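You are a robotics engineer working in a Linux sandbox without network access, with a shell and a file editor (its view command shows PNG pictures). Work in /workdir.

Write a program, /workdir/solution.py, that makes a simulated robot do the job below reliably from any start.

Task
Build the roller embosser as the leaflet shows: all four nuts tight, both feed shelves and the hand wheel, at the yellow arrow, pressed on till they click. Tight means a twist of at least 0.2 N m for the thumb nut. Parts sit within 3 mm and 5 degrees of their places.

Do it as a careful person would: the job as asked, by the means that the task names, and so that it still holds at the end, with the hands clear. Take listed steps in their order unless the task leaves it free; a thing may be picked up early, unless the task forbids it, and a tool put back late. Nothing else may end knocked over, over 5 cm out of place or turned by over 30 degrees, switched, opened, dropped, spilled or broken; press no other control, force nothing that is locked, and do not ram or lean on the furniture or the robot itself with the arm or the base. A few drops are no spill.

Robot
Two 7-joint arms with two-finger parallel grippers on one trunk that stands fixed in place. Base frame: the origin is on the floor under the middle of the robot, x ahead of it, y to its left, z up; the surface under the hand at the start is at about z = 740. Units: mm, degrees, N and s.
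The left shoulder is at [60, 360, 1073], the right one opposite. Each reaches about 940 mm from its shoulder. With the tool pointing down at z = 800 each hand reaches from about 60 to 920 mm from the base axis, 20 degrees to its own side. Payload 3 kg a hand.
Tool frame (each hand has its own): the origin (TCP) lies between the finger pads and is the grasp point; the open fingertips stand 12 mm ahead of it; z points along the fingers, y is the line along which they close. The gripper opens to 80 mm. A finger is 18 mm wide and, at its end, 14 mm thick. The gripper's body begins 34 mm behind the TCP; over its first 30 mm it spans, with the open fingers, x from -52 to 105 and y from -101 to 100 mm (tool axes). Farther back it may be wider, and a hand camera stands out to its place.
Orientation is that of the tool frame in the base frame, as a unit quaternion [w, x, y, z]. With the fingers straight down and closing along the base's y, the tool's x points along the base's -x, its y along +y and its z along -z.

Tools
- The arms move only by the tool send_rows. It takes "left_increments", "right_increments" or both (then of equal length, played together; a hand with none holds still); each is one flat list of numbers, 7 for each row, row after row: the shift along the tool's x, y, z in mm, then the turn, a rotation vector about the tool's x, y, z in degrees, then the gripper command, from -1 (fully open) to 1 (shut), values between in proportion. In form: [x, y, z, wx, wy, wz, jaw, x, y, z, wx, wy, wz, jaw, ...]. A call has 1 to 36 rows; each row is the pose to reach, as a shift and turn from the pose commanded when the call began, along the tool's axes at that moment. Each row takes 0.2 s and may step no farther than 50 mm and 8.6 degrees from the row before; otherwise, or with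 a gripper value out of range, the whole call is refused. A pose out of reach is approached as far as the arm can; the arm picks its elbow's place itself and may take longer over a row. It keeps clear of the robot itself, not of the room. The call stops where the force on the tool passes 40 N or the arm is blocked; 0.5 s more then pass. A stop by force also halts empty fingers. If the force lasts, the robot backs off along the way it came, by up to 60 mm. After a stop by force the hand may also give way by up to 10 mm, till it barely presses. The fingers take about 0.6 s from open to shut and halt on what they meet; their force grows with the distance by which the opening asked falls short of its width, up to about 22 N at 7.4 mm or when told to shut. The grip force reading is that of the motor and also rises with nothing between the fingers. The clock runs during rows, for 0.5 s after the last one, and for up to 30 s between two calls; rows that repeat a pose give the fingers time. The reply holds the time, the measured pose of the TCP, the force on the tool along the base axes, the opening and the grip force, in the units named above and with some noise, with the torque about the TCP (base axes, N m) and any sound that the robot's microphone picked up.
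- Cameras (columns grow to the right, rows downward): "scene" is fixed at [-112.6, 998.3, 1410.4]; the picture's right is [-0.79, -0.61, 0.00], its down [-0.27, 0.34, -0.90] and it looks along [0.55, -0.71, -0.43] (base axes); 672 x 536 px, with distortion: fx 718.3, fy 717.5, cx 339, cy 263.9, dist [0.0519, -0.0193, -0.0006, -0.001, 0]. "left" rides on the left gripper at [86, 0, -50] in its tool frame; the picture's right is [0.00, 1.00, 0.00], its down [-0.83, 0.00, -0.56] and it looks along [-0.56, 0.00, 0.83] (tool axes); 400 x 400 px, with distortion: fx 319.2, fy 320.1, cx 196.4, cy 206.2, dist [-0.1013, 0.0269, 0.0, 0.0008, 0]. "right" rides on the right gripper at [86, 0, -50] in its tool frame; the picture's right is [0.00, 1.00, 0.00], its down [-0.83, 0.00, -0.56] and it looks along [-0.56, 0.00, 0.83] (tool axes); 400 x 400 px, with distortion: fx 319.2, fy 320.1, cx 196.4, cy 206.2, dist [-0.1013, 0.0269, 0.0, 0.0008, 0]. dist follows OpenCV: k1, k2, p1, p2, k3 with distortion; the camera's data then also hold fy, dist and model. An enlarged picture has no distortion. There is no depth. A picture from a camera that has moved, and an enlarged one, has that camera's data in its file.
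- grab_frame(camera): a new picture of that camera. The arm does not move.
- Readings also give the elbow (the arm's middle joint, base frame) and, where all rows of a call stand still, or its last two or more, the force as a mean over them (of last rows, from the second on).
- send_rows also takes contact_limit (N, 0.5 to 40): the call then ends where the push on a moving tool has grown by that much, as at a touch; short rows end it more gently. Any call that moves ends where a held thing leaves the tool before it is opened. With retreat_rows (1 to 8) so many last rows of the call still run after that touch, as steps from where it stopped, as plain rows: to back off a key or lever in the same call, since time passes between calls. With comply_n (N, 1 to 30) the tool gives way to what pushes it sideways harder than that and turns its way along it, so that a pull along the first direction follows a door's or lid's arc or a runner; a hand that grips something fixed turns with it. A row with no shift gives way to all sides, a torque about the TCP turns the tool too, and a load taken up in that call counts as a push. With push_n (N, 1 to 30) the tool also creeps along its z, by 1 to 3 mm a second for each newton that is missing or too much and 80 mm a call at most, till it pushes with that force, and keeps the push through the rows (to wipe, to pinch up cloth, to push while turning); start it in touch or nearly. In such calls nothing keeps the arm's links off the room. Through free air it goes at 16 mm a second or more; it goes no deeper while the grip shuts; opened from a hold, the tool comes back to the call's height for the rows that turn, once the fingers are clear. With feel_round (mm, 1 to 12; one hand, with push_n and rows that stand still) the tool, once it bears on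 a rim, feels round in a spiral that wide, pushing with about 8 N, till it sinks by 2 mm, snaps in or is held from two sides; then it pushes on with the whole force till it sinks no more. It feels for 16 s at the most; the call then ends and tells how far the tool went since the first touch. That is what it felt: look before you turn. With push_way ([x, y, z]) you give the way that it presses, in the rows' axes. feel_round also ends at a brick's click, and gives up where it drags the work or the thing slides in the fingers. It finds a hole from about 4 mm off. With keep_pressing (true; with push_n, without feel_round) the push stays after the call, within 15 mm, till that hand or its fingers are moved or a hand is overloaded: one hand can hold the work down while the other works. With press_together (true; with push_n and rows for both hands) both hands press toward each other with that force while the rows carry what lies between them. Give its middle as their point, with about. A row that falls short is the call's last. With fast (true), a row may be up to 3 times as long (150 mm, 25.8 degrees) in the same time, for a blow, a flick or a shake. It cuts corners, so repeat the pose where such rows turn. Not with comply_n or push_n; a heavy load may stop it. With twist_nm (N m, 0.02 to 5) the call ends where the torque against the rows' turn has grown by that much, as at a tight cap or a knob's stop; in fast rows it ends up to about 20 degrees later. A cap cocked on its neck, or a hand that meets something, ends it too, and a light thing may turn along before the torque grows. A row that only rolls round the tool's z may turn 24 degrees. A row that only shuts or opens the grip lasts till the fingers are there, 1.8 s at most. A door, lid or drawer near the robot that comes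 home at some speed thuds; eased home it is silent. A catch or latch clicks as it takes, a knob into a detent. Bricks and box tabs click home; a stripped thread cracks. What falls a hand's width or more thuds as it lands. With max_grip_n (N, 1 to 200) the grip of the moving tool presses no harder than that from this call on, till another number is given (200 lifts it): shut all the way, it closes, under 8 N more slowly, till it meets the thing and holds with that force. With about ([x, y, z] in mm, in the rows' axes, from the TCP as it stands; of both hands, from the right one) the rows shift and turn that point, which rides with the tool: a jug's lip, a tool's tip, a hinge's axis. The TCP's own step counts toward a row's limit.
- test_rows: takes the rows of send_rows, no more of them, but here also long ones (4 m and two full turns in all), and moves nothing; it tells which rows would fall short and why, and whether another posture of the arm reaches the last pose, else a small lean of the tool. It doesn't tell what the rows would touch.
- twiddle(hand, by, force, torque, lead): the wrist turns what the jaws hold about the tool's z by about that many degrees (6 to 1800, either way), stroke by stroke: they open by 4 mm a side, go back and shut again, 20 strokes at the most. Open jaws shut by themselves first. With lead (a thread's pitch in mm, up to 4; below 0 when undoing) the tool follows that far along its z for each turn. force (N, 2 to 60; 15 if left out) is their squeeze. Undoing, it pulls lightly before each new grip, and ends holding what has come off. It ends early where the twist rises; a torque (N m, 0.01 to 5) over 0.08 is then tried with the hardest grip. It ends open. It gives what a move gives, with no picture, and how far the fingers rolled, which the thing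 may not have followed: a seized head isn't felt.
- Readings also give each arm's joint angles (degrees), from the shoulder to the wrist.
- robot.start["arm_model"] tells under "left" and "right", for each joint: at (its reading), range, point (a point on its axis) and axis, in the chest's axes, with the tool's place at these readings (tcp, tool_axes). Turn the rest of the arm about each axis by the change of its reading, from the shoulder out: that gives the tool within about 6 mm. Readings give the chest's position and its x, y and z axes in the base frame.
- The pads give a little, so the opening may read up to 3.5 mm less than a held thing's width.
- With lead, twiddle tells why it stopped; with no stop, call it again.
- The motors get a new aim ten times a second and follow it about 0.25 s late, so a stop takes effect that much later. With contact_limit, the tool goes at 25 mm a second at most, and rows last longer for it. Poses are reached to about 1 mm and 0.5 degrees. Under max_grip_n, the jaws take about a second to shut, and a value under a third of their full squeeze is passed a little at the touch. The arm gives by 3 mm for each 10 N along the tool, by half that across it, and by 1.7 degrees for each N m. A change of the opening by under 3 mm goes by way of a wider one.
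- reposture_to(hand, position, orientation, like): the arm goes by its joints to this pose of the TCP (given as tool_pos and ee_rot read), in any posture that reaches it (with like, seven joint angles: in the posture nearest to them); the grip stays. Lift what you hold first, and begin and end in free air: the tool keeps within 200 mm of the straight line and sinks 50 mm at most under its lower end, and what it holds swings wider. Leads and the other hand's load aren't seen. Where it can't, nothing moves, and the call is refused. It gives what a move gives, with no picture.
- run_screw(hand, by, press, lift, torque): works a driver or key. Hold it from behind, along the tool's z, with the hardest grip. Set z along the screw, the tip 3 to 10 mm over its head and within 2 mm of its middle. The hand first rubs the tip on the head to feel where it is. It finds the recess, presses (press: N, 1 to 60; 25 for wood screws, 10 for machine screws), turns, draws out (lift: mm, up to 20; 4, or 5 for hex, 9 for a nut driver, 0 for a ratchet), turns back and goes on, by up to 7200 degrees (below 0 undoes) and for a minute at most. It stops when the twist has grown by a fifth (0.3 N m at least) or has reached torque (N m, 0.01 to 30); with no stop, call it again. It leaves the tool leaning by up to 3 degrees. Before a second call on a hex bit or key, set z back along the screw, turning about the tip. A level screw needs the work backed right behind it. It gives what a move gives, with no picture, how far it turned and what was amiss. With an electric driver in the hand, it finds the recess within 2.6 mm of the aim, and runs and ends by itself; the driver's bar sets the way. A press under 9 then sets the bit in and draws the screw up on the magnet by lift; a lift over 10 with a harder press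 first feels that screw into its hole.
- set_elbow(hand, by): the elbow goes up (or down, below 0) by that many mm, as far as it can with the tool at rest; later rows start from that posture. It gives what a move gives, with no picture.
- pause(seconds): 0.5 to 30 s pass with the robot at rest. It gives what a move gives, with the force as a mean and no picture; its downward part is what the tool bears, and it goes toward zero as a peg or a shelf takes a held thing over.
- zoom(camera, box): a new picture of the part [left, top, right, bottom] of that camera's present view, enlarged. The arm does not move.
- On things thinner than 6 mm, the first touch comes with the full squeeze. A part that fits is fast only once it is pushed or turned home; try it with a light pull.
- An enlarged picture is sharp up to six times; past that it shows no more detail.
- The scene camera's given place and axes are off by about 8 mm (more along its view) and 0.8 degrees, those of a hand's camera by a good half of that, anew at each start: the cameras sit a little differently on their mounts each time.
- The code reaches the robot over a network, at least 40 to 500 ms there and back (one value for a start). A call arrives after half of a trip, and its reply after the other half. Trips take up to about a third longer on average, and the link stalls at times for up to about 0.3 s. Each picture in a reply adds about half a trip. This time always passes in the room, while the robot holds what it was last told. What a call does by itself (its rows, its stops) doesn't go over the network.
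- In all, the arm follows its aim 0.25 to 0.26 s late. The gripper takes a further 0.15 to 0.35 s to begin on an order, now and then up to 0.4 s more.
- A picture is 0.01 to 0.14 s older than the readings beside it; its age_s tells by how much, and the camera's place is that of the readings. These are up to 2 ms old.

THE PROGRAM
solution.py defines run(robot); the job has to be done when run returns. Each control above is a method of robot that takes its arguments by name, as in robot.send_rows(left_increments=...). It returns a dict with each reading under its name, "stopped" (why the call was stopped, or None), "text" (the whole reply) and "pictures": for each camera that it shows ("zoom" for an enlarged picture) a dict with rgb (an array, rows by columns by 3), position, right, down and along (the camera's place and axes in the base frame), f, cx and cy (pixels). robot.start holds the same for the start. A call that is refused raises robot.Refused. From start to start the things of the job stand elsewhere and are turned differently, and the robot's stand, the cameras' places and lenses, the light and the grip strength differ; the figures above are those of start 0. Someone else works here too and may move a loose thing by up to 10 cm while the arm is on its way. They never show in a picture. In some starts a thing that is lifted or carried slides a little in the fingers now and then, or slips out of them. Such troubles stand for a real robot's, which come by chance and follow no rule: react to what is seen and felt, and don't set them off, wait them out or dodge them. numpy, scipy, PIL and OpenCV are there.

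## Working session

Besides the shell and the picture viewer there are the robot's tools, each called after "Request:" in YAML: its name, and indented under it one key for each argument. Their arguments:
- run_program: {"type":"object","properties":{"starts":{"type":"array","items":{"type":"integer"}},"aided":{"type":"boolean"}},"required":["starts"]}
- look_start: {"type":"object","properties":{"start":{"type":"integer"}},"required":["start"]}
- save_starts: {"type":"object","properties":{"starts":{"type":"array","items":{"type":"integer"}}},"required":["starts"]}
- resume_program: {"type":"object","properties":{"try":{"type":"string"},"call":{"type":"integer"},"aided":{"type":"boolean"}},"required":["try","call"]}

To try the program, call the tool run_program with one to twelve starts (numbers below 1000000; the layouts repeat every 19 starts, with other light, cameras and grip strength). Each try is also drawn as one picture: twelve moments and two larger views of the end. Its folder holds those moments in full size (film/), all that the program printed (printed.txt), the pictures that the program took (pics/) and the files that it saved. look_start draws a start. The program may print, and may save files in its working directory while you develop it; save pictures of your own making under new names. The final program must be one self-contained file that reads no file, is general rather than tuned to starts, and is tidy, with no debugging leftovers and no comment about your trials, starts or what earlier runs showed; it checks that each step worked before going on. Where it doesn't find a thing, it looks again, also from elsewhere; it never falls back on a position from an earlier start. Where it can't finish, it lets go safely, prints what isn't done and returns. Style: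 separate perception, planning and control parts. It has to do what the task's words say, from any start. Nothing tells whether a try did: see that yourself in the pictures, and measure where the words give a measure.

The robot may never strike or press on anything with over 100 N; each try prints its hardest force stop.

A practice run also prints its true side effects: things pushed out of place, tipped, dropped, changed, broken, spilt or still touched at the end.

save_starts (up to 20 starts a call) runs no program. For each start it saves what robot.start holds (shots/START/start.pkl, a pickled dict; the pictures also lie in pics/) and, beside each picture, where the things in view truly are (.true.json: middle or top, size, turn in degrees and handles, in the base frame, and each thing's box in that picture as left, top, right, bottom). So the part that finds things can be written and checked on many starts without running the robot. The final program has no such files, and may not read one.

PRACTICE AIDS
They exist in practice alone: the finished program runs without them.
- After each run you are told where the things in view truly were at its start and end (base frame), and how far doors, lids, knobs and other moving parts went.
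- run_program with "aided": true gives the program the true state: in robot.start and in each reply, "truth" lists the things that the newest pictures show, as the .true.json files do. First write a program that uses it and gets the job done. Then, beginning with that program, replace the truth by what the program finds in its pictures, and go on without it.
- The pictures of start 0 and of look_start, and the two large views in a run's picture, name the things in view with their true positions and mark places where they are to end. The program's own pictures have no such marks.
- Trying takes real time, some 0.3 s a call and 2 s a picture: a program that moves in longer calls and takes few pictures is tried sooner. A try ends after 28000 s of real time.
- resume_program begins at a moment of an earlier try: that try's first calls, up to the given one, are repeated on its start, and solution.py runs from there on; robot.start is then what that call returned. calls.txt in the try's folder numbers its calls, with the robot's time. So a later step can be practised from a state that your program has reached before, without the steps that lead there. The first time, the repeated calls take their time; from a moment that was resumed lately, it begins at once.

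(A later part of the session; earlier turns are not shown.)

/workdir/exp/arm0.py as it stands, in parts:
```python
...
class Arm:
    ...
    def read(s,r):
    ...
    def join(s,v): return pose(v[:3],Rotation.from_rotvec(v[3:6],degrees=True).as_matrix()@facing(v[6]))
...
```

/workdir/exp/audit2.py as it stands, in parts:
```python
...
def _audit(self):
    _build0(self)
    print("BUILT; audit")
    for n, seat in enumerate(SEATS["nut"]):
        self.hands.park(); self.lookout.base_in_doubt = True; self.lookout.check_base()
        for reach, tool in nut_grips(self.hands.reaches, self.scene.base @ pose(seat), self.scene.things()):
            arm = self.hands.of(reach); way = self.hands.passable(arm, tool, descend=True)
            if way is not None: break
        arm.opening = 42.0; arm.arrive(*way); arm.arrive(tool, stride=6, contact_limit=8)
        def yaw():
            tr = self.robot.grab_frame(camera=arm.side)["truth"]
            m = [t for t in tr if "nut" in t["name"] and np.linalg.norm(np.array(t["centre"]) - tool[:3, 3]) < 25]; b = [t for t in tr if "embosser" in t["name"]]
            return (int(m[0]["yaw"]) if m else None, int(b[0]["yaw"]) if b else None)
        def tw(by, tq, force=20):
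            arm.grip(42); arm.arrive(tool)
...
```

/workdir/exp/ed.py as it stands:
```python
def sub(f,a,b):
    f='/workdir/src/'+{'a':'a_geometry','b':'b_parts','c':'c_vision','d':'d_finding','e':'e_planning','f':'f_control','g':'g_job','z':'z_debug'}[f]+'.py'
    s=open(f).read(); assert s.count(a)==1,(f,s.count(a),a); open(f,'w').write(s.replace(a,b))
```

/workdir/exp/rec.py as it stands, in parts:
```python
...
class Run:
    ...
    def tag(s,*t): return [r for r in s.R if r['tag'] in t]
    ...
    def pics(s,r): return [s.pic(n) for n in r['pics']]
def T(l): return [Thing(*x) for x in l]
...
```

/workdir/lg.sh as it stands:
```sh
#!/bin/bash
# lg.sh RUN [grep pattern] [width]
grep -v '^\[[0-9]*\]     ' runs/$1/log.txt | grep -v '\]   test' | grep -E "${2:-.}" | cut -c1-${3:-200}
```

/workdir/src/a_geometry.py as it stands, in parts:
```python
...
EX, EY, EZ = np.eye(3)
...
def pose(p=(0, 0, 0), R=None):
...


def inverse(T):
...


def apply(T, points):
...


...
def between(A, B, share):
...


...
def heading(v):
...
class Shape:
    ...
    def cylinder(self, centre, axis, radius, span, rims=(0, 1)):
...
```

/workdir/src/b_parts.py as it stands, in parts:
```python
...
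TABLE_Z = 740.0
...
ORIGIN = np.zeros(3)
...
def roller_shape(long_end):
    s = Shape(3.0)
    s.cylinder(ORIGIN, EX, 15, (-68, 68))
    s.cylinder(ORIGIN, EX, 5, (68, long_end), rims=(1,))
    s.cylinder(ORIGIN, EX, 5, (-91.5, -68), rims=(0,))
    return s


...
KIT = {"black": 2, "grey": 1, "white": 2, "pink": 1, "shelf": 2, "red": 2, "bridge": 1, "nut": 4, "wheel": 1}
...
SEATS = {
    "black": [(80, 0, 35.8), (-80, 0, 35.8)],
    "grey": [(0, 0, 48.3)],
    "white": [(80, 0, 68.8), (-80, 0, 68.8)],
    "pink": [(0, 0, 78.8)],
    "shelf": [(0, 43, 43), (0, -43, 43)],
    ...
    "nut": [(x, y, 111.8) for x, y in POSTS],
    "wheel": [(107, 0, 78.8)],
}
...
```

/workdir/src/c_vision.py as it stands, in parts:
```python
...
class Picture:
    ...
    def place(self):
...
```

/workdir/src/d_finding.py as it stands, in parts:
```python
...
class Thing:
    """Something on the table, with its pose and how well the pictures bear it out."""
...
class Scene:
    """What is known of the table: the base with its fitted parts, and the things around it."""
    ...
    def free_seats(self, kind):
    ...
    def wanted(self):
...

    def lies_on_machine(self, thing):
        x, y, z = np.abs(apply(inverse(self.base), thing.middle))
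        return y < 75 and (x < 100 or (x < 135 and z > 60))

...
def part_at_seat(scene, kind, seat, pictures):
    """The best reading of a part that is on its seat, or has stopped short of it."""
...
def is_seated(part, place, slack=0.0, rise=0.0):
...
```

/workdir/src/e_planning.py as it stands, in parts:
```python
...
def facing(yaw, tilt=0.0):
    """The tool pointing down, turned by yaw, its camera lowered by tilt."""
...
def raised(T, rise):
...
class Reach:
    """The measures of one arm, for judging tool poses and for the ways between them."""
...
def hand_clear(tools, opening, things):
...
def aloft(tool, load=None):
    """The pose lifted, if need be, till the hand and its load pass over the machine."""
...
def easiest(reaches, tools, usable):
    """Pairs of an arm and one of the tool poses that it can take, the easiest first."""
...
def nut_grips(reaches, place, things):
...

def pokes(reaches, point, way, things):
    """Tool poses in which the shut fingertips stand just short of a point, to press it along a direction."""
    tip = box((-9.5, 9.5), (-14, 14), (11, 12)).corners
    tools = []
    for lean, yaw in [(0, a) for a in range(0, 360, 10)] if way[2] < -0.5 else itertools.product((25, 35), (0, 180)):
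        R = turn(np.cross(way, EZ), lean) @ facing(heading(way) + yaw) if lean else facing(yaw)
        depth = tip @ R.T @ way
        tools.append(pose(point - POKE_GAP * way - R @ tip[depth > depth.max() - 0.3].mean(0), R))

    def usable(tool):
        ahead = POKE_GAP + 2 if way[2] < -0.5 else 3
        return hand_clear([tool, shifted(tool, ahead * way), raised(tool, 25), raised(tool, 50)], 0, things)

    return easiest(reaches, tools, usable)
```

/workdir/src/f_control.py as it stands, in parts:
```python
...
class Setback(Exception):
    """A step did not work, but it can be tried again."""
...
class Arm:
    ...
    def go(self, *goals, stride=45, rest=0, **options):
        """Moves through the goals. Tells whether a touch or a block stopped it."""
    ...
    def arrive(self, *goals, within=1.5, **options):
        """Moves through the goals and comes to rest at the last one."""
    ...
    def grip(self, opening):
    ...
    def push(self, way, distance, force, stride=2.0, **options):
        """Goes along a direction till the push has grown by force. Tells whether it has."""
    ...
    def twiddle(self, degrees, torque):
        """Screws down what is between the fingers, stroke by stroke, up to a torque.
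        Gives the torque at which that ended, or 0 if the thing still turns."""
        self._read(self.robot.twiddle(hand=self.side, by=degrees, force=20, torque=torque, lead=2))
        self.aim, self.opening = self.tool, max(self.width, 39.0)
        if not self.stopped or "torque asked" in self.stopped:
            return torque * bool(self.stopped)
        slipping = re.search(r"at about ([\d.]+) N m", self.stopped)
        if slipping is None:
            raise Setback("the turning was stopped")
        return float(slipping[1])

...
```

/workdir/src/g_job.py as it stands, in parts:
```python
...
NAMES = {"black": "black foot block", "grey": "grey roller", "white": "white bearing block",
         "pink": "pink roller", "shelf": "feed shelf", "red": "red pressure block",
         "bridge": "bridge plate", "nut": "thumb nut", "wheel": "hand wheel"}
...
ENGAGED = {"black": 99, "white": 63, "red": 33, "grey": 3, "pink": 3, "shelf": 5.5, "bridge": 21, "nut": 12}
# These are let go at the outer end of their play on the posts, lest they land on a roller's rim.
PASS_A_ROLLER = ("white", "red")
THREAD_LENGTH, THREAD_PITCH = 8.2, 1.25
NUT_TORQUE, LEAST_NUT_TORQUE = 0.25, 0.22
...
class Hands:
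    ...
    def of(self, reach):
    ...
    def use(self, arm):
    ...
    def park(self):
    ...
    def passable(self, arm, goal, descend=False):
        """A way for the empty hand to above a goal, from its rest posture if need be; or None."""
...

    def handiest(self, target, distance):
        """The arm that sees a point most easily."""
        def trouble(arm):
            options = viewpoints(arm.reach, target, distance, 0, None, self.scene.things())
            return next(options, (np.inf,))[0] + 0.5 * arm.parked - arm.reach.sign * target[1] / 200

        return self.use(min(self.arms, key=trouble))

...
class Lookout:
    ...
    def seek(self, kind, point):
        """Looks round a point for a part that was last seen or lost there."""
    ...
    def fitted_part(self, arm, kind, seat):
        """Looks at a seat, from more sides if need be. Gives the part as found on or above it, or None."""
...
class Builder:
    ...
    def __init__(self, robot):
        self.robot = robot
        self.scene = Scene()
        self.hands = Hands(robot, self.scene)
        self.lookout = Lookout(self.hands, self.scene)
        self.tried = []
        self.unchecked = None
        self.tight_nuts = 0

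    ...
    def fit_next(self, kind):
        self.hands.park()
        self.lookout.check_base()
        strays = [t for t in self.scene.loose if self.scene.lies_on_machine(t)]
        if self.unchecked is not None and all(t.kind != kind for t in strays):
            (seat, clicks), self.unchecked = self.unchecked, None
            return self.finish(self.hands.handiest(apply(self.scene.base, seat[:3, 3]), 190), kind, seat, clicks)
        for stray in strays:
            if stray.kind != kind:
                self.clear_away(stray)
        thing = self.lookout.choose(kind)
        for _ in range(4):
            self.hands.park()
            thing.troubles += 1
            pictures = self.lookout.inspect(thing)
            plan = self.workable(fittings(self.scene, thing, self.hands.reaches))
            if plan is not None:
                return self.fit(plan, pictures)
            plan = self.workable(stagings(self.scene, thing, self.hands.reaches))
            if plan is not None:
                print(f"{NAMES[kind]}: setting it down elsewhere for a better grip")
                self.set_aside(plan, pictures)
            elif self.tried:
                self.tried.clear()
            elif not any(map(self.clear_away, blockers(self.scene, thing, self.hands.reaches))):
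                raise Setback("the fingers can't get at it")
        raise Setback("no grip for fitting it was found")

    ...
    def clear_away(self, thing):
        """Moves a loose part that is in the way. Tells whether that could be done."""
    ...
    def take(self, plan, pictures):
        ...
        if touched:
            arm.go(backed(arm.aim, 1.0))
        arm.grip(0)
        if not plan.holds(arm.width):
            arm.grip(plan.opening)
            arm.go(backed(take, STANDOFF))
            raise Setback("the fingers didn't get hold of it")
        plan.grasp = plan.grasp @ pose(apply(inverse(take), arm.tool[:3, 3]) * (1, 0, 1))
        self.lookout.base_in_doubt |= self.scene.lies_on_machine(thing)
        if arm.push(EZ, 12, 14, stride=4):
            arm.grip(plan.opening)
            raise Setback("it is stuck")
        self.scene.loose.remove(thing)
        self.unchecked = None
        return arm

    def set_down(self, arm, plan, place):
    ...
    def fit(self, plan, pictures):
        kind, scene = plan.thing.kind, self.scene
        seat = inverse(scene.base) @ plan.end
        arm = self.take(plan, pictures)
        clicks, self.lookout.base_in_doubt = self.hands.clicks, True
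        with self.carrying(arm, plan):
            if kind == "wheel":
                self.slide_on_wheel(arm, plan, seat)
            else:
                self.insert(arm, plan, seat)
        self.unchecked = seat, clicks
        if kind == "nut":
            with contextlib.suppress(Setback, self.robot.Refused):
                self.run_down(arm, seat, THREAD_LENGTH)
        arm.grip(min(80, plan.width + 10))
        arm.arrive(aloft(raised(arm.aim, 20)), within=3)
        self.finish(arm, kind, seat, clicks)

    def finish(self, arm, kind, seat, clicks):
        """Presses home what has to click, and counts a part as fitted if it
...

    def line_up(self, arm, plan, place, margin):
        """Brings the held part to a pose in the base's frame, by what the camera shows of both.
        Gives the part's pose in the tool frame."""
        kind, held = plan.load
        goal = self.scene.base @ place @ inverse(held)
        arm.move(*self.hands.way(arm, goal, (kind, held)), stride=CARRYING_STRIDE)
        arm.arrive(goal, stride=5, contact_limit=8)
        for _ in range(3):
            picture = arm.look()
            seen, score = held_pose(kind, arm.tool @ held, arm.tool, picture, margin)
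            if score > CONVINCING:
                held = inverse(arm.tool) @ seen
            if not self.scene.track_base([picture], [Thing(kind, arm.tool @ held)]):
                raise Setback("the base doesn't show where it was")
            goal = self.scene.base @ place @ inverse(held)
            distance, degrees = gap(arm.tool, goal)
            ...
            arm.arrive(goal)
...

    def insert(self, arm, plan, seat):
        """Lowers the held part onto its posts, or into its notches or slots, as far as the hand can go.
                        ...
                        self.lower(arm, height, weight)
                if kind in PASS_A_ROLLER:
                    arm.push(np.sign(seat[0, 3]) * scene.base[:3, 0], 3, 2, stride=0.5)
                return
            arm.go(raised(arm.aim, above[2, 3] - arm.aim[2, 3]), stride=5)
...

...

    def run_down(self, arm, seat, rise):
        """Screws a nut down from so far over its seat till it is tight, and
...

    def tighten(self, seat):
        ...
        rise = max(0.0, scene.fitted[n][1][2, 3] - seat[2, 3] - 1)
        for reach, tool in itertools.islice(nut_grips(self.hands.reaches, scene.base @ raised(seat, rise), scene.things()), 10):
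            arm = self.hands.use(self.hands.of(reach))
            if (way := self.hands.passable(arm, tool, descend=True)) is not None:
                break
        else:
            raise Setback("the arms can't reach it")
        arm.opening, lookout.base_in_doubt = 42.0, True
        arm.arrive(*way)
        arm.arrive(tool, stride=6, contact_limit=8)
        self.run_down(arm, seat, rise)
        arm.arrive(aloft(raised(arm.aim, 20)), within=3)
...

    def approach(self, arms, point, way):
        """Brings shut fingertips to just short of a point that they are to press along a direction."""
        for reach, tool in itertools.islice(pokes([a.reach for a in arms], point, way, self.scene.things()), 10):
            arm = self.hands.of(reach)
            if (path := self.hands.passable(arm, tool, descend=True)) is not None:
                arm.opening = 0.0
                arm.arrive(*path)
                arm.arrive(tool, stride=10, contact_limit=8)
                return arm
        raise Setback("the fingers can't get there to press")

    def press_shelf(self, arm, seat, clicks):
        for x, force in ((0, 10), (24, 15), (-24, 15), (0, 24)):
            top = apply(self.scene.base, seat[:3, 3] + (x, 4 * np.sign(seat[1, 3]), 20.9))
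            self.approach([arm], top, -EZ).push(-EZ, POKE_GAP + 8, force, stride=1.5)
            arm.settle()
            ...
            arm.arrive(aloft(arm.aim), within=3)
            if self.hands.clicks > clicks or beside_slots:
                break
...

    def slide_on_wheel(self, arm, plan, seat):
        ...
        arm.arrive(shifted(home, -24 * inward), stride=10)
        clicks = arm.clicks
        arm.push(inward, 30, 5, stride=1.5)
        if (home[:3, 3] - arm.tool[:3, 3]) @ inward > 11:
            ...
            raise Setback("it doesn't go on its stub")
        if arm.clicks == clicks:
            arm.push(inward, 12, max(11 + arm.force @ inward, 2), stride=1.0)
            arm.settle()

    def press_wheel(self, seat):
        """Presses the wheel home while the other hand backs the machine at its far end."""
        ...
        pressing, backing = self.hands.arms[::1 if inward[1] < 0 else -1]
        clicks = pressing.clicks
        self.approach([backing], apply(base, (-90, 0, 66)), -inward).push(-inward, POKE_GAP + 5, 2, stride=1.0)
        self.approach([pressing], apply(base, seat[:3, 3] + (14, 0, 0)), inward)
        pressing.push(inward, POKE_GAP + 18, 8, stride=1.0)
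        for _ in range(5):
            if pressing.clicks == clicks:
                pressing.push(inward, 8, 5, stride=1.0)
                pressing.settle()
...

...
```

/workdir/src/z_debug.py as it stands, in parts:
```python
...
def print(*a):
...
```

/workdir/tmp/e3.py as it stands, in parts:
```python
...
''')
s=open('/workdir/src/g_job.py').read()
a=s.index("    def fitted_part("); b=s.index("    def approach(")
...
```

```bash
cd /workdir; awk -F'[][]' '$2>=2466 && $2<=2590' runs/023_start37/log.txt | grep -v 'send . 1 ' | sed -E "s/\{[^}]*\}//" | cut -c1-210 | head -14; for s in 20 22 23 24 26 27 32; do echo == $s; ./lg.sh 023_start$s '\] X ' 520 | sed -E "s/the twist at the wrist rose to the torque asked for/OK/; s/\.0([],)])/\1/g; s/'//g; s/^\[[0-9]+\] X //; s/rolled: /r/; s/, /,/g; s/\),\(/ /g; s/0\././g" | tr '\n' ';' | sed -E 's/;([0-3]) start/\n\1 start/g; s/;[0-3] /; /g'; echo; done
```

```text
[2467]     send r 18  [633.6, -13.4, 889.6] F [0.0, -0.5, -0.3] w 42.0  j [14, 34, 19, 98, -14, 49, -19]  
[2470]     send r 3  [635.8, -13.9, 891.6] F [0.2, 0.6, 0.2] w 42.0  j [13, 35, 19, 98, -14, 49, -20]  
[2473]     send r 8  [636.7, -13.3, 859.5] F [0.6, -0.3, 0.0] w 42.0  j [14, 38, 18, 98, -15, 46, -19]  
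[2475]     send r 3  [635.6, -14.0, 857.9] F [-0.2, 0.5, 0.6] w 42.0  j [14, 38, 18, 98, -16, 45, -19]  
[2539]     twid r 0  [635.7, -14.7, 858.9] F [-0.9, 0.3, -0.6] w 39.7 g0.0 T-0.01 j [86, 78, -79, 93, 78, 79, 119]  fingers rolled: 332.0 | strokes: 8
[2540]     send r 3  [635.7, -14.7, 858.9] F [-0.1, -0.2, 0.3] w 39.7  j [86, 78, -79, 93, 78, 79, 119]  
[2576]     twid r 0  [635.6, -14.8, 858.8] F [-0.6, 0.4, -0.5] w 24.5 g16.7 T-0.14 j [86, 80, -81, 93, 80, 80, 120] STOP the arm has no room for the strokes fingers rolled: 2.0 | strokes: 5
[2576] PRINT thumb nut: the turning was stopped
[2583]     repo r 0  [399.4, -600.1, 1079.9] F [-0.1, 0.5, 0.4] w 39.5  j [-26, -23, -7, 141, -3, 61, -32]  
[2590]     send r 18  [559.4, -1.8, 957.0] F [0.5, -0.1, -0.2] w 79.0  j [11, 29, 29, 96, -18, 73, -7]  
== 20
0 start (66,-89); tw 120 .3 20 (63,-89) OK [r94.0]; tw 120 .35 20 (62,-89)  [r12.0]; tw 120 .45 20 (61,-89)  [r12.0]; static [(-.01,61 .1,60 .15,58 .25,57 .17,57 .3,56 .21,56 .07,55 .39,55 .21,55 .08,55)] 25.3 3.6; open (55,-89)
1 start (-119,-89); tw 120 .45 40 (-130,-89)  [r12.0]; tw 120 .45 40 (-130,-89) OK [r1.0]; static [(.31,-130 .26,-131 .14,-131 .29,-131 .16,-131 .07,-131 .04,-131 .02,-131 .04,-131 .07,-131 -.07,-131 -.03,-131 -.01,-131 -.02,-131 -.13,-131 -.05,-131 .09,-131)] 23.6 31.3; open (-131,-89)
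2 start (-136,-89); rows .4 (-137,-89) 15 -.19 stopped in row 8 (right hand): the torque grew by the amount asked; th; rows .5 (-140,-89) 19 -.12 stopped in row 9 (right hand): the torque grew by the amount asked; th; tw 120 .45 20 (-141,-89)  [r12.0]
3 start (31,-89); tw -25 1.0 40 (56,-90)  [r-25.0]; static [(-0,59 -.02,57 -.01,55 .01,53 .01,51 .06,49 .02,47 .01,46 .09,44 .04,42 .12,40 .07,38 .03,36 .2,35 .12,33 .12,31 .27,30 .28,28 .27,26 .33,24 .25,23 .25,22 .34,22 .4,21 .12,21 .16,20 .22,20 .32,20)] 25.2 3.5; open (20,-90);
== 22
0 start (134,-91); tw 120 .3 20 (134,-91)  [r12.0]; tw 120 .35 20 (133,-91)  [r12.0]; tw 120 .45 20 (132,-91)  [r12.0]; static [(.11,131 .23,130 .19,128 .37,127 .27,126 .29,126 .26,126 .26,125 .14,125 .16,125 .13,125 .21,125 .14,124 .17,124 .07,124 .03,124 -.06,124)] 25.4 29.3; open (124,-91)
1 start (49,-91); tw 120 .45 40 (40,-91)  [r12.0]; tw 120 .45 40 (39,-91)  [r12.0]; static [(.22,39 .15,39 .23,38 .24,38 .11,38 .15,38 .21,38 .12,38 .06,38 .01,38 -.05,38 .05,37 -.02,38 .01,38 .05,38 .01,38 -.04,38)] 24.9 28.6; open (38,-91)
2 start (18,-91); rows .4 (14,-91) 24 -.03 stopped in row 11 (right hand): the torque grew by the amount asked; t; rows .5 (11,-91) 45 .15 ; tw 120 .45 20 (11,-91)  [r12.0]
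3 start (-168,-91); tw -25 1.0 40 (-162,-91)  [r-25.0]; static [(.16,-164 .08,-166 .22,-168 .21,-169 .3,-171 .14,-173 .18,-174 .23,-175 .31,-175 .2,-176 .25,-176 .27,-176 .25,-176 .15,-176 .23,-177 .06,-177 -.01,-177 .14,-177 .09,-177 .07,-177 -.05,-177 -.09,-177 -.09,-177 -.09,-177 -.12,-176 -.12,-176 -.16,-176 -.2,-176)] 24.0 29.0; open (-176,-91);
== 23
0 start (-56,-90); tw 120 .3 20 (-60,-90)  [r12.0]; tw 120 .35 20 (-61,-90)  [r12.0]; tw 120 .45 20 (-62,-90)  [r12.0]; static [(.11,-62 -.03,-62 -.06,-62 -0,-62 -.03,-62 -.08,-61 .11,-62 .12,-62 .15,-63 .23,-65 .16,-65 .23,-65 .12,-66 .25,-66 .14,-66 .19,-66 .07,-66)] 25.4 23.1; open (-66,-91)
1 start (54,-91); tw 120 .45 40 (48,-90) OK [r55.0]; tw 120 .45 40 (47,-91)  [r12.0]; static [(.18,47 .23,46 .14,46 .06,46 .05,46 .09,46 .06,46 .01,46 -.06,46 -.02,46 .05,46 .07,46 -.01,46 -.08,46 -.01,46 -.15,46 -.05,46)] 24.4 23.1; open (46,-91)
2 start (-45,-91); rows .4 (-47,-91) 15 -.16 stopped in row 8 (right hand): the torque grew by the amount asked; th; rows .5 (-48,-91) 45 -.18 ; tw 120 .45 20 (-49,-91)  [r12.0]
3 start (-119,-91); tw -25 1.0 40 (-118,-91)  [r-25.0]; static [(.25,-119 .13,-120 .32,-122 .38,-124 .25,-124 .31,-125 .08,-125 .21,-125 .26,-126 .22,-126 .26,-126 .19,-126 .19,-126 .14,-126 .18,-126 .02,-126 -.03,-126 -.04,-126 -.05,-126 -.09,-126 -.07,-126 -.14,-126 .02,-126 0,-126 -.09,-126 .02,-126 .17,-126 .33,-126)] 23.9 22.9; open (-126,-91);
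== 24
0 start (-122,-91); tw 120 .3 20 (-123,-91)  [r12.0]; tw 120 .35 20 (-124,-91)  [r12.0]; tw 120 .45 20 (-124,-92)  [r12.0]; static [(.15,-124 .18,-125 .15,-125 .16,-125 .04,-125 .08,-125 .12,-125 .01,-125 -.04,-125 -.04,-125 -.02,-125 -.05,-124 -.13,-124 -.21,-124 .01,-123 .25,-124 .25,-125)] 23.5 3.5; open (-125,-92)
1 start (-96,-92); tw 120 .45 40 (-103,-91) OK [r21.0]; tw 120 .45 40 (-104,-91)  [r12.0]; static [(-.14,-103 -.1,-103 .16,-103 .22,-104 .26,-104 .36,-105 .28,-105 .23,-105 .29,-105)] 24.4 3.7; open (-106,-91)
2 start (14,-91); rows .4 (10,-91) 3 .05 stopped in row 3 (right hand): the torque grew by the amount asked; th; rows .5 (10,-91) 45 -.11 ; tw 120 .45 20 (10,-91)  [r12.0]
3 start (161,-91); tw -25 1.0 40 (-174,-91)  [r-25.0]; static [(.01,-173 -0,-165 -0,-167 -.01,-169 -.02,-171 -.01,-173 .02,-176 -.05,-178 -.03,-180 -0,179 .01,177 .03,175 .02,173 .03,171 .02,168 .07,166 .07,164 .06,163 .14,161 .15,159 .14,157 .28,155 .2,153 .17,152 .19,151 .18,151 .13,151 .21,150)] 24.6 31.2; open (150,-92);
== 26
0 start (163,-81); tw 120 .3 20 (160,-81)  [r12.0]; tw 120 .35 20 (156,-82)  [r12.0]; tw 120 .45 20 (155,-82)  [r12.0]; static [(.05,155 .05,155 .02,155 .03,155 .08,155 -.05,155 -.04,155 -.04,155 -.05,155 -.15,156 .19,155 .19,155 .29,153 .16,153 .26,153 .14,152 .29,152)] 24.9 23.5; open (152,-82)
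1 start (-127,-82); tw 120 .45 40 (-135,-82) OK [r66.0]; tw 120 .45 40 (-136,-82)  [r12.0]; static [(.07,-136 -.16,-136 -.12,-136 -.04,-136 -.16,-135 -.03,-135 .08,-136 .26,-136 .17,-137 .3,-137 .27,-137 .11,-137 .14,-138 .04,-138 .03,-138 .21,-138 .12,-138)] 25.6 23.6; open (-138,-82)
2 start (0,-82); rows .4 (-2,-82) 15 -.13 stopped in row 8 (right hand): the torque grew by the amount asked; th; rows .5 (-5,-82) 18 -.12 stopped in row 9 (right hand): the torque grew by the amount asked; th; tw 120 .45 20 (-6,-82)  [r12.0]
3 start (157,-82); tw -25 1.0 40 (158,-82)  [r-25.0]; static [(.14,156 .15,155 .19,155 .13,154 .11,154 .17,154 .2,153 .17,153 .1,153 .08,153 .06,153 .15,153 .07,153 -.04,153 .04,153 -.06,153 -.09,153 -.02,153 -.12,153 -.1,153 -.05,154 .04,153 .16,153 .2,152 .13,152 .13,151 .12,151 .12,151)] 24.5 24.0; open (151,-82);
== 27
0 start (-138,-89); tw 120 .3 20 (-138,-90)  [r12.0]; tw 120 .35 20 (-138,-90)  [r12.0]; tw 120 .45 20 (-139,-90)  [r12.0]; static [(.25,-139 .38,-140 .23,-141 .25,-142 .33,-142 .2,-142 .2,-143 .33,-143 .29,-143 .26,-144 .22,-144 .18,-144 .24,-144 .1,-144 .04,-144 .13,-144 .04,-144)] 25.0 36.2; open (-144,-90)
1 start (-133,-90); tw 120 .45 40 (-144,-90) OK [r12.0]; tw 120 .45 40 (-146,-90)  [r12.0]; static [(-.1,-146 .21,-146 .2,-146 .37,-147 .4,-147 .28,-148 .26,-148 .29,-148 .17,-148 .29,-148 .21,-149 .16,-149 .19,-149 .17,-149 .15,-149 .02,-149 -.05,-149)] 25.5 36.0; open (-149,-90)
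2 start (-103,-90); rows .4 (-106,-90) 30 -.01 stopped in row 13 (right hand): the torque grew by the amount asked; t; rows .5 (-111,-90) 44 .12 ; tw 120 .45 20 (-112,-90)  [r12.0]
3 start (139,-90); tw -25 1.0 40 (153,-90)  [r-25.0]; static [(-0,151 .04,149 .06,147 .05,145 .08,143 .13,141 .11,139 -.02,138 .16,136 .29,134 .07,132 .36,130 .44,129 .16,128 .38,128 .4,127 .14,127 .13,126 .29,126 .07,126 .14,126 .32,126 -.05,126 .03,126 .17,126 -0,126 -.07,126 -.1,126)] 25.1 35.8; open (126,-90);
== 32
0 start (140,76); tw 120 .3 20 (139,76)  [r12.0]; tw 120 .35 20 (138,76)  [r12.0]; tw 120 .45 20 (138,76)  [r12.0]; static [(.02,139 -.17,139 -.03,139 -.09,139 -.18,139 -.03,139 .12,139 .26,138 .08,136 .34,134 .17,133 .4,131 .21,131 .32,130 .3,130 .19,130 .18,130)] 24.9 32.0; open (130,76)
1 start (57,76); tw 120 .45 40 (52,76) OK [r1.0]; tw 120 .45 40 (51,76) OK [r2.0]; static [(.13,51 .16,51 .15,51 .07,51 .17,51 .06,51 .01,51 -.14,51 -.13,51 -.1,51 -.13,51 -.09,51 -.16,51 -.13,51 -.09,51 .11,51 .48,51)] 23.7 31.9; open (51,76)
2 start (151,76); rows .4 (147,76) 26 -.04 stopped in row 11 (right hand): the torque grew by the amount asked; t; rows .5 (142,76) 32 .11 stopped in row 14 (right hand): the torque grew by the amount asked; t; tw 120 .45 20 (142,76)  [r12.0]
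3 start (-102,76); tw -25 1.0 40 (-92,76)  [r-25.0]; static [(.04,-94 .07,-96 .19,-98 .27,-100 .1,-102 .24,-103 .11,-105 .22,-107 .26,-109 .4,-110 .28,-110 .35,-111 .33,-111 .16,-111 .21,-112 .33,-112 .11,-112 .1,-112 .19,-112 .14,-112 .22,-112 .06,-112 .16,-112 -.03,-112 -.01,-112 .03,-112 -.19,-112 -.06,-112)] 24.6 31.9; open (-112,76);
```

```bash
cd /workdir
t=$(grep -n 'X 3 static' runs/023_start20/log.txt | cut -d: -f1); sed -n "$((t-24)),$((t))p" runs/023_start20/log.txt | sed -E "s/ j .*//" | cut -c1-100; echo; t=$(grep -n 'X static' runs/022_start36/log.txt | cut -d: -f1); sed -n "$((t-70)),$((t-60))p" runs/022_start36/log.txt | sed -E "s/ j .*//" | cut -c1-100; grep -h twid runs/023_start37/log.txt | sed -E "s/\{[^}]*\}//; s/F \[[^]]*\]//" | cut -c1-190 | sed -n '1,8p'
```

```text
[2793]     send r 2  [510.7, 89.5, 858.7] F [-5.5, 0.4, -0.3] w 23.8 
[2794]     send r 1  [510.7, 89.5, 858.7] F [-6.0, -0.6, -0.4] w 23.8 
[2795]     send r 2  [510.7, 89.5, 858.7] F [-7.1, 0.7, -0.6] w 23.8 
[2796]     send r 1  [510.7, 89.6, 858.7] F [-3.8, 1.4, 0.6] w 23.8 
[2797]     send r 2  [510.7, 89.6, 858.7] F [-2.5, 2.5, 0.2] w 23.8 
[2798]     send r 1  [510.7, 89.6, 858.7] F [-3.5, 1.1, 0.9] w 23.8 
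[2799]     send r 2  [510.7, 89.6, 858.7] F [-3.3, 1.4, -0.2] w 23.8 
[2800]     send r 1  [510.7, 89.7, 858.7] F [-3.3, 0.8, 0.3] w 23.8 
[2801]     send r 2  [510.7, 89.7, 858.7] F [-3.5, 0.7, 0.0] w 23.8 
[2802]     send r 1  [510.7, 89.7, 858.8] F [-3.7, 0.1, -0.4] w 24.1 
[2803]     send r 2  [510.7, 89.7, 858.8] F [-5.8, 0.4, 0.3] w 24.1 
[2804]     send r 1  [510.8, 89.9, 858.8] F [-3.8, 0.7, -0.5] w 23.9 
[2805]     send r 2  [510.9, 89.9, 858.8] F [-2.4, 2.0, 0.1] w 23.9 
[2806]     send r 1  [511.0, 90.0, 858.8] F [-3.4, 3.6, 0.1] w 24.2 
[2807]     send r 2  [511.0, 90.0, 858.8] F [-4.9, 4.5, 0.7] w 24.2 
[2808]     send r 1  [511.0, 89.9, 858.6] F [-2.9, 4.0, 0.2] w 24.4 
[2809]     send r 2  [511.0, 89.9, 858.6] F [-3.1, 2.9, -0.5] w 24.4 
[2810]     send r 1  [510.8, 89.8, 858.7] F [-4.6, 3.1, -0.3] w 24.5 
[2811]     send r 2  [510.8, 89.8, 858.7] F [-4.0, 2.9, 0.0] w 24.5 
[2812]     send r 1  [510.8, 89.9, 858.8] F [-3.0, 3.3, 0.3] w 24.8 
[2813]     send r 2  [510.9, 89.9, 858.8] F [-3.4, 3.6, 0.0] w 24.8 
[2814]     send r 1  [511.2, 90.1, 858.8] F [-3.9, 2.9, -0.9] w 25.2 
[2815]     send r 2  [511.2, 90.1, 858.9] F [-3.0, 1.3, -0.2] w 25.2 
[2816]     send r 1  [511.2, 90.1, 858.9] F [-5.2, 1.9, 0.8] w 25.2 
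[2816] X 3 static [(-0.0, 59), (-0.02, 57), (-0.01, 55), (0.01, 53), (0.01, 51), (0.06, 49), (0.02, 

[974]     send r 2  [521.2, 33.9, 859.2] F [-2.3, 1.9, 3.0] w 23.7 
[975]     send r 1  [521.1, 33.7, 859.2] F [-2.8, 1.3, 2.4] w 23.7 
[977]     send r 2  [521.1, 33.7, 859.2] F [-4.6, -0.3, 2.4] w 23.7 
[978]     send r 2  [521.1, 33.7, 859.2] F [-4.4, -0.1, 2.9] w 23.7 
[980]     send r 1  [520.9, 33.5, 859.2] F [-3.2, 1.6, 2.1] w 23.7 
[981]     send r 2  [520.9, 33.5, 859.2] F [-2.7, 1.8, 2.0] w 23.7 
[982]     send r 2  [520.9, 33.5, 859.2] F [-2.6, 1.1, 2.8] w 23.7 
[984]     send r 1  [521.1, 33.6, 859.2] F [-3.5, 0.1, 3.5] w 23.6 
[986]     send r 2  [521.1, 33.6, 859.2] F [-4.7, 0.4, 3.0] w 23.6 
[987]     send r 2  [521.1, 33.6, 859.2] F [-4.8, 0.2, 3.5] w 23.6 
[989]     send r 1  [520.9, 33.4, 859.2] F [-2.2, 2.7, -0.2] w 24.0 
[1498]     twid r 0  [621.1, -63.8, 862.6]  w 39.8 g0.1 T-0.02 j [9, 32, 19, 108, -14, 42, -35]  fingers rolled: 360.0 | strokes: 4
[1530]     twid r 0  [621.1, -63.2, 865.6]  w 37.5 g0.1 T0.0 j [11, 31, 17, 108, -13, 42, -35]  fingers rolled: 360.0 | strokes: 4
[1563]     twid r 0  [621.1, -63.7, 862.4]  w 37.7 g0.0 T0.0 j [11, 31, 17, 107, -13, 42, -35]  fingers rolled: 360.0 | strokes: 4
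[1595]     twid r 0  [621.1, -63.6, 861.0]  w 37.6 g0.0 T-0.02 j [11, 32, 17, 107, -13, 42, -34]  fingers rolled: 360.0 | strokes: 4
[1628]     twid r 0  [621.0, -63.3, 860.4]  w 37.7 g0.1 T0.01 j [11, 32, 17, 107, -13, 42, -34]  fingers rolled: 360.0 | strokes: 4
[1659]     twid r 0  [621.1, -63.5, 858.9]  w 37.7 g0.0 T0.01 j [11, 32, 17, 108, -13, 41, -34]  fingers rolled: 360.0 | strokes: 4
[1676]     twid r 0  [620.8, -63.7, 859.3]  w 38.2 g0.0 T0.0 j [17, 31, 11, 108, -8, 41, -6] STOP the twist at the wrist rose to the torque asked for fingers rolled: 22.0 | strokes: 2
[1752]     twid l 0  [636.9, -14.4, 862.6]  w 38.7 g0.1 T0.0 j [17, 40, 18, 93, -15, 48, -36]  fingers rolled: 360.0 | strokes: 4
```

```bash
cd /workdir; cp -r src tmp/src_023
python - <<'E'
import sys; sys.path.insert(0,'exp')
from ed import sub
sub('b','''    s.cylinder(ORIGIN, EX, 15, (-68, 68))
    s.cylinder(ORIGIN, EX, 5, (68, long_end), rims=(1,))
    s.cylinder(ORIGIN, EX, 5, (-91.5, -68), rims=(0,))''','''    s.cylinder(ORIGIN, EX, 15, (-68.8, 68.8))
    s.cylinder(ORIGIN, EX, 5, (68.8, long_end), rims=(1,))
    s.cylinder(ORIGIN, EX, 5, (-91.5, -68.8), rims=(0,))''')
sub('b','"wheel": [(107, 0, 78.8)]','"wheel": [(107.6, 0, 78.8)]')
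sub('d','''    def lies_on_machine(self, thing):''','''    def misses(self, kind):
        """Whether fewer loose parts of a kind are known than are still needed."""
        return sum(t.kind == kind for t in self.loose) < len(self.free_seats(kind))

    def lies_on_machine(self, thing):''')
sub('e','''def pokes(reaches''','''def roller_grips(reaches, place, things):
    tools = [pose(apply(place, (x, 0, 3)), facing(heading(place[:3, 0]) + yaw, tilt))
             for tilt, x, yaw in itertools.product((0, -15, 15), (0, 20, -20), (0, 180))]
    return easiest(reaches, tools, lambda tool: hand_clear([raised(tool, rise) for rise in (0, 25, 50)], 42, things))


def pokes(reaches''')
sub('f','''        self.aim, self.opening = self.tool, max(self.width, 39.0)
''','''        self.aim, self.opening = self.tool, max(self.width, 39.0)
        if self.width < 35:
            self.grip(self.opening)
''')
sub('g','''# These are let go at the outer end of their play on the posts, lest they land on a roller's rim.
PASS_A_ROLLER = ("white", "red")
''','''# On their way down, these blocks pass close by the end of a roller, and can come to rest on its rim.
ROLLER_BESIDE = {"white": "grey", "red": "pink"}
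''')
sub('g','''    def handiest(self''','''    def come_down(self, options, opening):
        """Brings a hand down to the first of the options (pairs of reach and pose) that it can get to."""
        for reach, tool in itertools.islice(options, 10):
            arm = self.of(reach)
            if (way := self.passable(arm, tool, descend=True)) is not None:
                arm.opening = float(opening)
                arm.arrive(*way)
                arm.arrive(tool, stride=8, contact_limit=8)
                return arm
        raise Setback("the fingers can't get there")

    def handiest(self''')
sub('g','''        self.unchecked = None
        self.tight_nuts = 0''','''        self.earlier_clicks = 0
        self.tight_nuts = 0''')
sub('g','''        strays = [t for t in self.scene.loose if self.scene.lies_on_machine(t)]
        if self.unchecked is not None and all(t.kind != kind for t in strays):
            (seat, clicks), self.unchecked = self.unchecked, None
            return self.finish(self.hands.handiest(apply(self.scene.base, seat[:3, 3]), 190), kind, seat, clicks)
        for stray in strays:
            if stray.kind != kind:
                self.clear_away(stray)
''','''        for seat in self.scene.free_seats(kind) if self.scene.misses(kind) else ():
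            arm = self.hands.handiest(apply(self.scene.base, seat[:3, 3]), 190)
            if self.lookout.fitted_part(arm, kind, seat) is not None:
                return self.finish(arm, kind, seat)
        for stray in [t for t in self.scene.loose if t.kind != kind and self.scene.lies_on_machine(t)]:
            self.clear_away(stray)
''')
sub('g','''        self.lookout.base_in_doubt |= self.scene.lies_on_machine(thing)
        if arm.push(EZ, 12, 14, stride=4):
            arm.grip(plan.opening)
            raise Setback("it is stuck")
        self.scene.loose.remove(thing)
        self.unchecked = None
        return arm
''','''        if self.scene.lies_on_machine(thing):
            self.lookout.base_in_doubt = True
            stuck = any(arm.go(aloft(arm.aim, plan.load), stride=3, contact_limit=12, comply_n=2) for _ in range(1))
        else:
            stuck = arm.push(EZ, 12, 14, stride=4)
        if stuck:
            arm.grip(plan.opening)
            raise Setback("it is stuck")
        self.scene.loose.remove(thing)
        return arm
'''.replace("any(arm.go(aloft(arm.aim, plan.load), stride=3, contact_limit=12, comply_n=2) for _ in range(1))","all(arm.go(aloft(arm.aim, plan.load), stride=3, contact_limit=9, comply_n=2) for _ in range(3))"))
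sub('g','''        clicks, self.lookout.base_in_doubt = self.hands.clicks, True
        with''','''        self.earlier_clicks, self.lookout.base_in_doubt = self.hands.clicks, True
        with''')
sub('g','''        self.unchecked = seat, clicks
        if kind == "nut":''','''        if kind == "nut":''')
s=open('src/g_job.py').read()
a=s.index('        self.finish(arm, kind, seat, clicks)\n\n    def finish'); b=s.index('    def line_up')
s=s[:a]+'''        self.finish(arm, kind, seat)

    @property
    def clicked(self):
        return self.hands.clicks > self.earlier_clicks

    def finish(self, arm, kind, seat):
        """Presses home what has to click, and counts a part as fitted if it
        shows in its place. For now a nut only has to be on its thread."""
        scene = self.scene
        if kind == "shelf":
            self.press_shelf(arm, seat)
        elif kind == "wheel" and not self.clicked:
            self.press_wheel(seat)
        part = self.lookout.fitted_part(arm, kind, seat)
        if part is not None and kind in ROLLER_BESIDE and 4 < part.middle[2] - TABLE_Z - seat[2, 3] < 14:
            print(f"{NAMES[kind]}: it rests on the roller, which is moved aside")
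            with contextlib.suppress(Setback):
                arm = self.recentre(ROLLER_BESIDE[kind], part)
            part = self.lookout.fitted_part(self.hands.use(arm), kind, seat)
        if part is None:
            self.lookout.seek(kind, apply(scene.base, seat[:3, 3]))
            raise Setback("it doesn't show in its place")
        if not is_seated(part, scene.base @ seat, 3.0 * (self.clicked or kind == "nut"), THREAD_LENGTH * (kind == "nut")):
            scene.loose.append(part)
            raise Setback("it doesn't sit in its place")
        if kind in ("shelf", "wheel") and not self.clicked:
            print(f"{NAMES[kind]}: it is pressed home, but no click was heard")
        scene.fitted.append((kind, inverse(scene.base) @ part.place))
        self.lookout.base_in_doubt = False
        self.tried.clear()

'''+s[b:]
open('src/g_job.py','w').write(s)
sub('g','''                if kind in PASS_A_ROLLER:
                    arm.push(np.sign(seat[0, 3]) * scene.base[:3, 0], 3, 2, stride=0.5)
''','''                if kind in ROLLER_BESIDE:
                    arm.push(np.sign(seat[0, 3]) * scene.base[:3, 0], 3, 2, stride=0.5)
                elif kind in ROLLER_BESIDE.values():
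                    self.centre(arm)
''')
sub('g','''    def run_down(self''','''    def centre(self, arm):
        """Feels for both ends of a held roller's play between the blocks, and brings it midway."""
        arm.go(raised(arm.aim, 1.5))
        ends = []
        for sign in (1, -1):
            arm.push(sign * self.scene.base[:3, 0], 7, 4, stride=0.5)
            ends.append(arm.tool)
        arm.arrive(between(*ends, 0.5), within=0.7)

    def recentre(self, kind, block):
        """Centres a fitted roller anew, so that a block drops off its rim. Gives the arm that did it."""
        self.hands.park()
        things = [t for t in self.scene.things() if t.kind != kind] + [block]
        arm = self.hands.come_down(roller_grips(self.hands.reaches, self.scene.base @ pose(SEATS[kind][0]), things), 42)
        try:
            arm.grip(0)
            self.centre(arm)
        finally:
            arm.grip(42)
        arm.arrive(aloft(arm.aim), within=3)
        return arm

    def run_down(self''')
sub('g','''        for reach, tool in itertools.islice(nut_grips(self.hands.reaches, scene.base @ raised(seat, rise), scene.things()), 10):
            arm = self.hands.use(self.hands.of(reach))
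            if (way := self.hands.passable(arm, tool, descend=True)) is not None:
                break
        else:
            raise Setback("the arms can't reach it")
        arm.opening, lookout.base_in_doubt = 42.0, True
        arm.arrive(*way)
        arm.arrive(tool, stride=6, contact_limit=8)
''','''        lookout.base_in_doubt = True
        arm = self.hands.come_down(nut_grips(self.hands.reaches, scene.base @ raised(seat, rise), scene.things()), 42)
''')
sub('g','''        for reach, tool in itertools.islice(pokes([a.reach for a in arms], point, way, self.scene.things()), 10):
            arm = self.hands.of(reach)
            if (path := self.hands.passable(arm, tool, descend=True)) is not None:
                arm.opening = 0.0
                arm.arrive(*path)
                arm.arrive(tool, stride=10, contact_limit=8)
                return arm
        raise Setback("the fingers can't get there to press")
''','''        return self.hands.come_down(pokes([arm.reach], point, way, self.scene.things()), 0)
''')
sub('g','def approach(self, arms, point, way):','def approach(self, arm, point, way):')
sub('g','self.approach([arm], top','self.approach(arm, top')
sub('g','self.approach([backing],','self.approach(backing,')
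sub('g','self.approach([pressing],','self.approach(pressing,')
sub('g','def press_shelf(self, arm, seat, clicks):','def press_shelf(self, arm, seat):')
sub('g','if self.hands.clicks > clicks or beside_slots:','if self.clicked or beside_slots:')
sub('g','''        clicks = arm.clicks
        arm.push(inward, 30''','''        arm.push(inward, 30''')
sub('g','        if arm.clicks == clicks:\n','        if not self.clicked:\n')
sub('g','        clicks = pressing.clicks\n','')
sub('g','            if pressing.clicks == clicks:\n','            if not self.clicked:\n')
E
grep -n "unchecked\|clicks" src/g_job.py
cat > tmp/t12.py <<'E'
import sys; sys.path.insert(0,'/workdir/exp')
from rec import *
# false positives of part_at_seat at empty seats; roller grips
for s in (20,22,32,37):
    R=Run(f'023_start{s}'); ss=R.tag('seat'); order=list(KIT); out=[]
    for r in ss:
        k=r['kind']
        if k=='wheel' or r['score']<.5: continue
        sc=Scene(); th=T(r['others']); sc.base=th[0].place
        n=next(i for i,t in enumerate(th) if t.kind in('board','leaflet'))
        sc.fitted=[(t.kind,inverse(sc.base)@t.place) for t in th[1:n]]+[(k,inverse(sc.base)@r['place'])]
        sc.furniture=[t for t in th[n:] if t.kind in('board','leaflet')]; sc.loose=[t for t in th[n:] if t.kind not in('board','leaflet')]
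        w=sc.wanted()
        if not w: continue
        nk=next(iter(w))
        out.append(nk[:3]+' '+'/'.join(f"{part_at_seat(sc,nk,seat,R.pics(r)).score:.2f}" for seat in sc.free_seats(nk)))
        if k in('white','red'):
            rk=ROLLER_BESIDE[k]; things=[t for t in sc.things() if t.kind!=rk]+[Thing(k,raised(r['place'],10))]
            out.append(f"[{len(list(roller_grips([Reach(1),Reach(-1)],sc.base@pose(SEATS[rk][0]),things)))} grips]")
    print(s,' '.join(out))
E
python tmp/t12.py
```

```text
32:    def clicks(self):
33:        return sum(arm.clicks for arm in self.arms)
234:        self.earlier_clicks = 0
398:        self.earlier_clicks, self.lookout.base_in_doubt = self.hands.clicks, True
413:        return self.hands.clicks > self.earlier_clicks
20 bla 0.00 gre 0.24 whi 0.09/0.14 whi 0.00 [20 grips] pin 0.00 [16 grips] she 0.00/0.00 she 0.07 red 0.00 [22 grips] bri 0.21 [23 grips] nut 0.00/0.00/0.00/0.00 nut 0.00/0.00/0.00 nut 0.00/0.00 nut 0.00 whe 0.00 whe 0.07 whe 0.04 whe 0.00 whe 0.00
22 bla 0.00 gre 0.30 whi 0.10/0.35 whi 0.00 [20 grips] pin 0.00 [16 grips] she 0.00/0.00 she 0.00 red 0.00 [22 grips] bri 0.21 [22 grips] nut 0.00/0.00/0.00/0.00 nut 0.00/0.00/0.00 nut 0.00/0.00 nut 0.00 whe 0.04 whe 0.02 whe 0.18 whe 0.00 whe 0.00
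32 bla 0.00 gre 0.23 whi 0.05/0.08 whi 0.00 [20 grips] pin 0.00 [16 grips] she 0.00/0.06 she 0.00 red 0.00 [23 grips] bri 0.16 [23 grips] nut 0.00/0.00/0.00/0.00 nut 0.00/0.00/0.00 nut 0.00/0.00 nut 0.00 whe 0.00 whe 0.06 whe 0.00 whe 0.00 whe 0.00
37 bla 0.00 gre 0.18 whi 0.18/0.11 whi 0.00 [30 grips] pin 0.00 [24 grips] she 0.00/0.01 she 0.00 red 0.00 [32 grips] bri 0.16 [32 grips] nut 0.00/0.00/0.00/0.00 nut 0.00/0.00/0.00 nut 0.00/0.00 nut 0.00 whe 0.00
```

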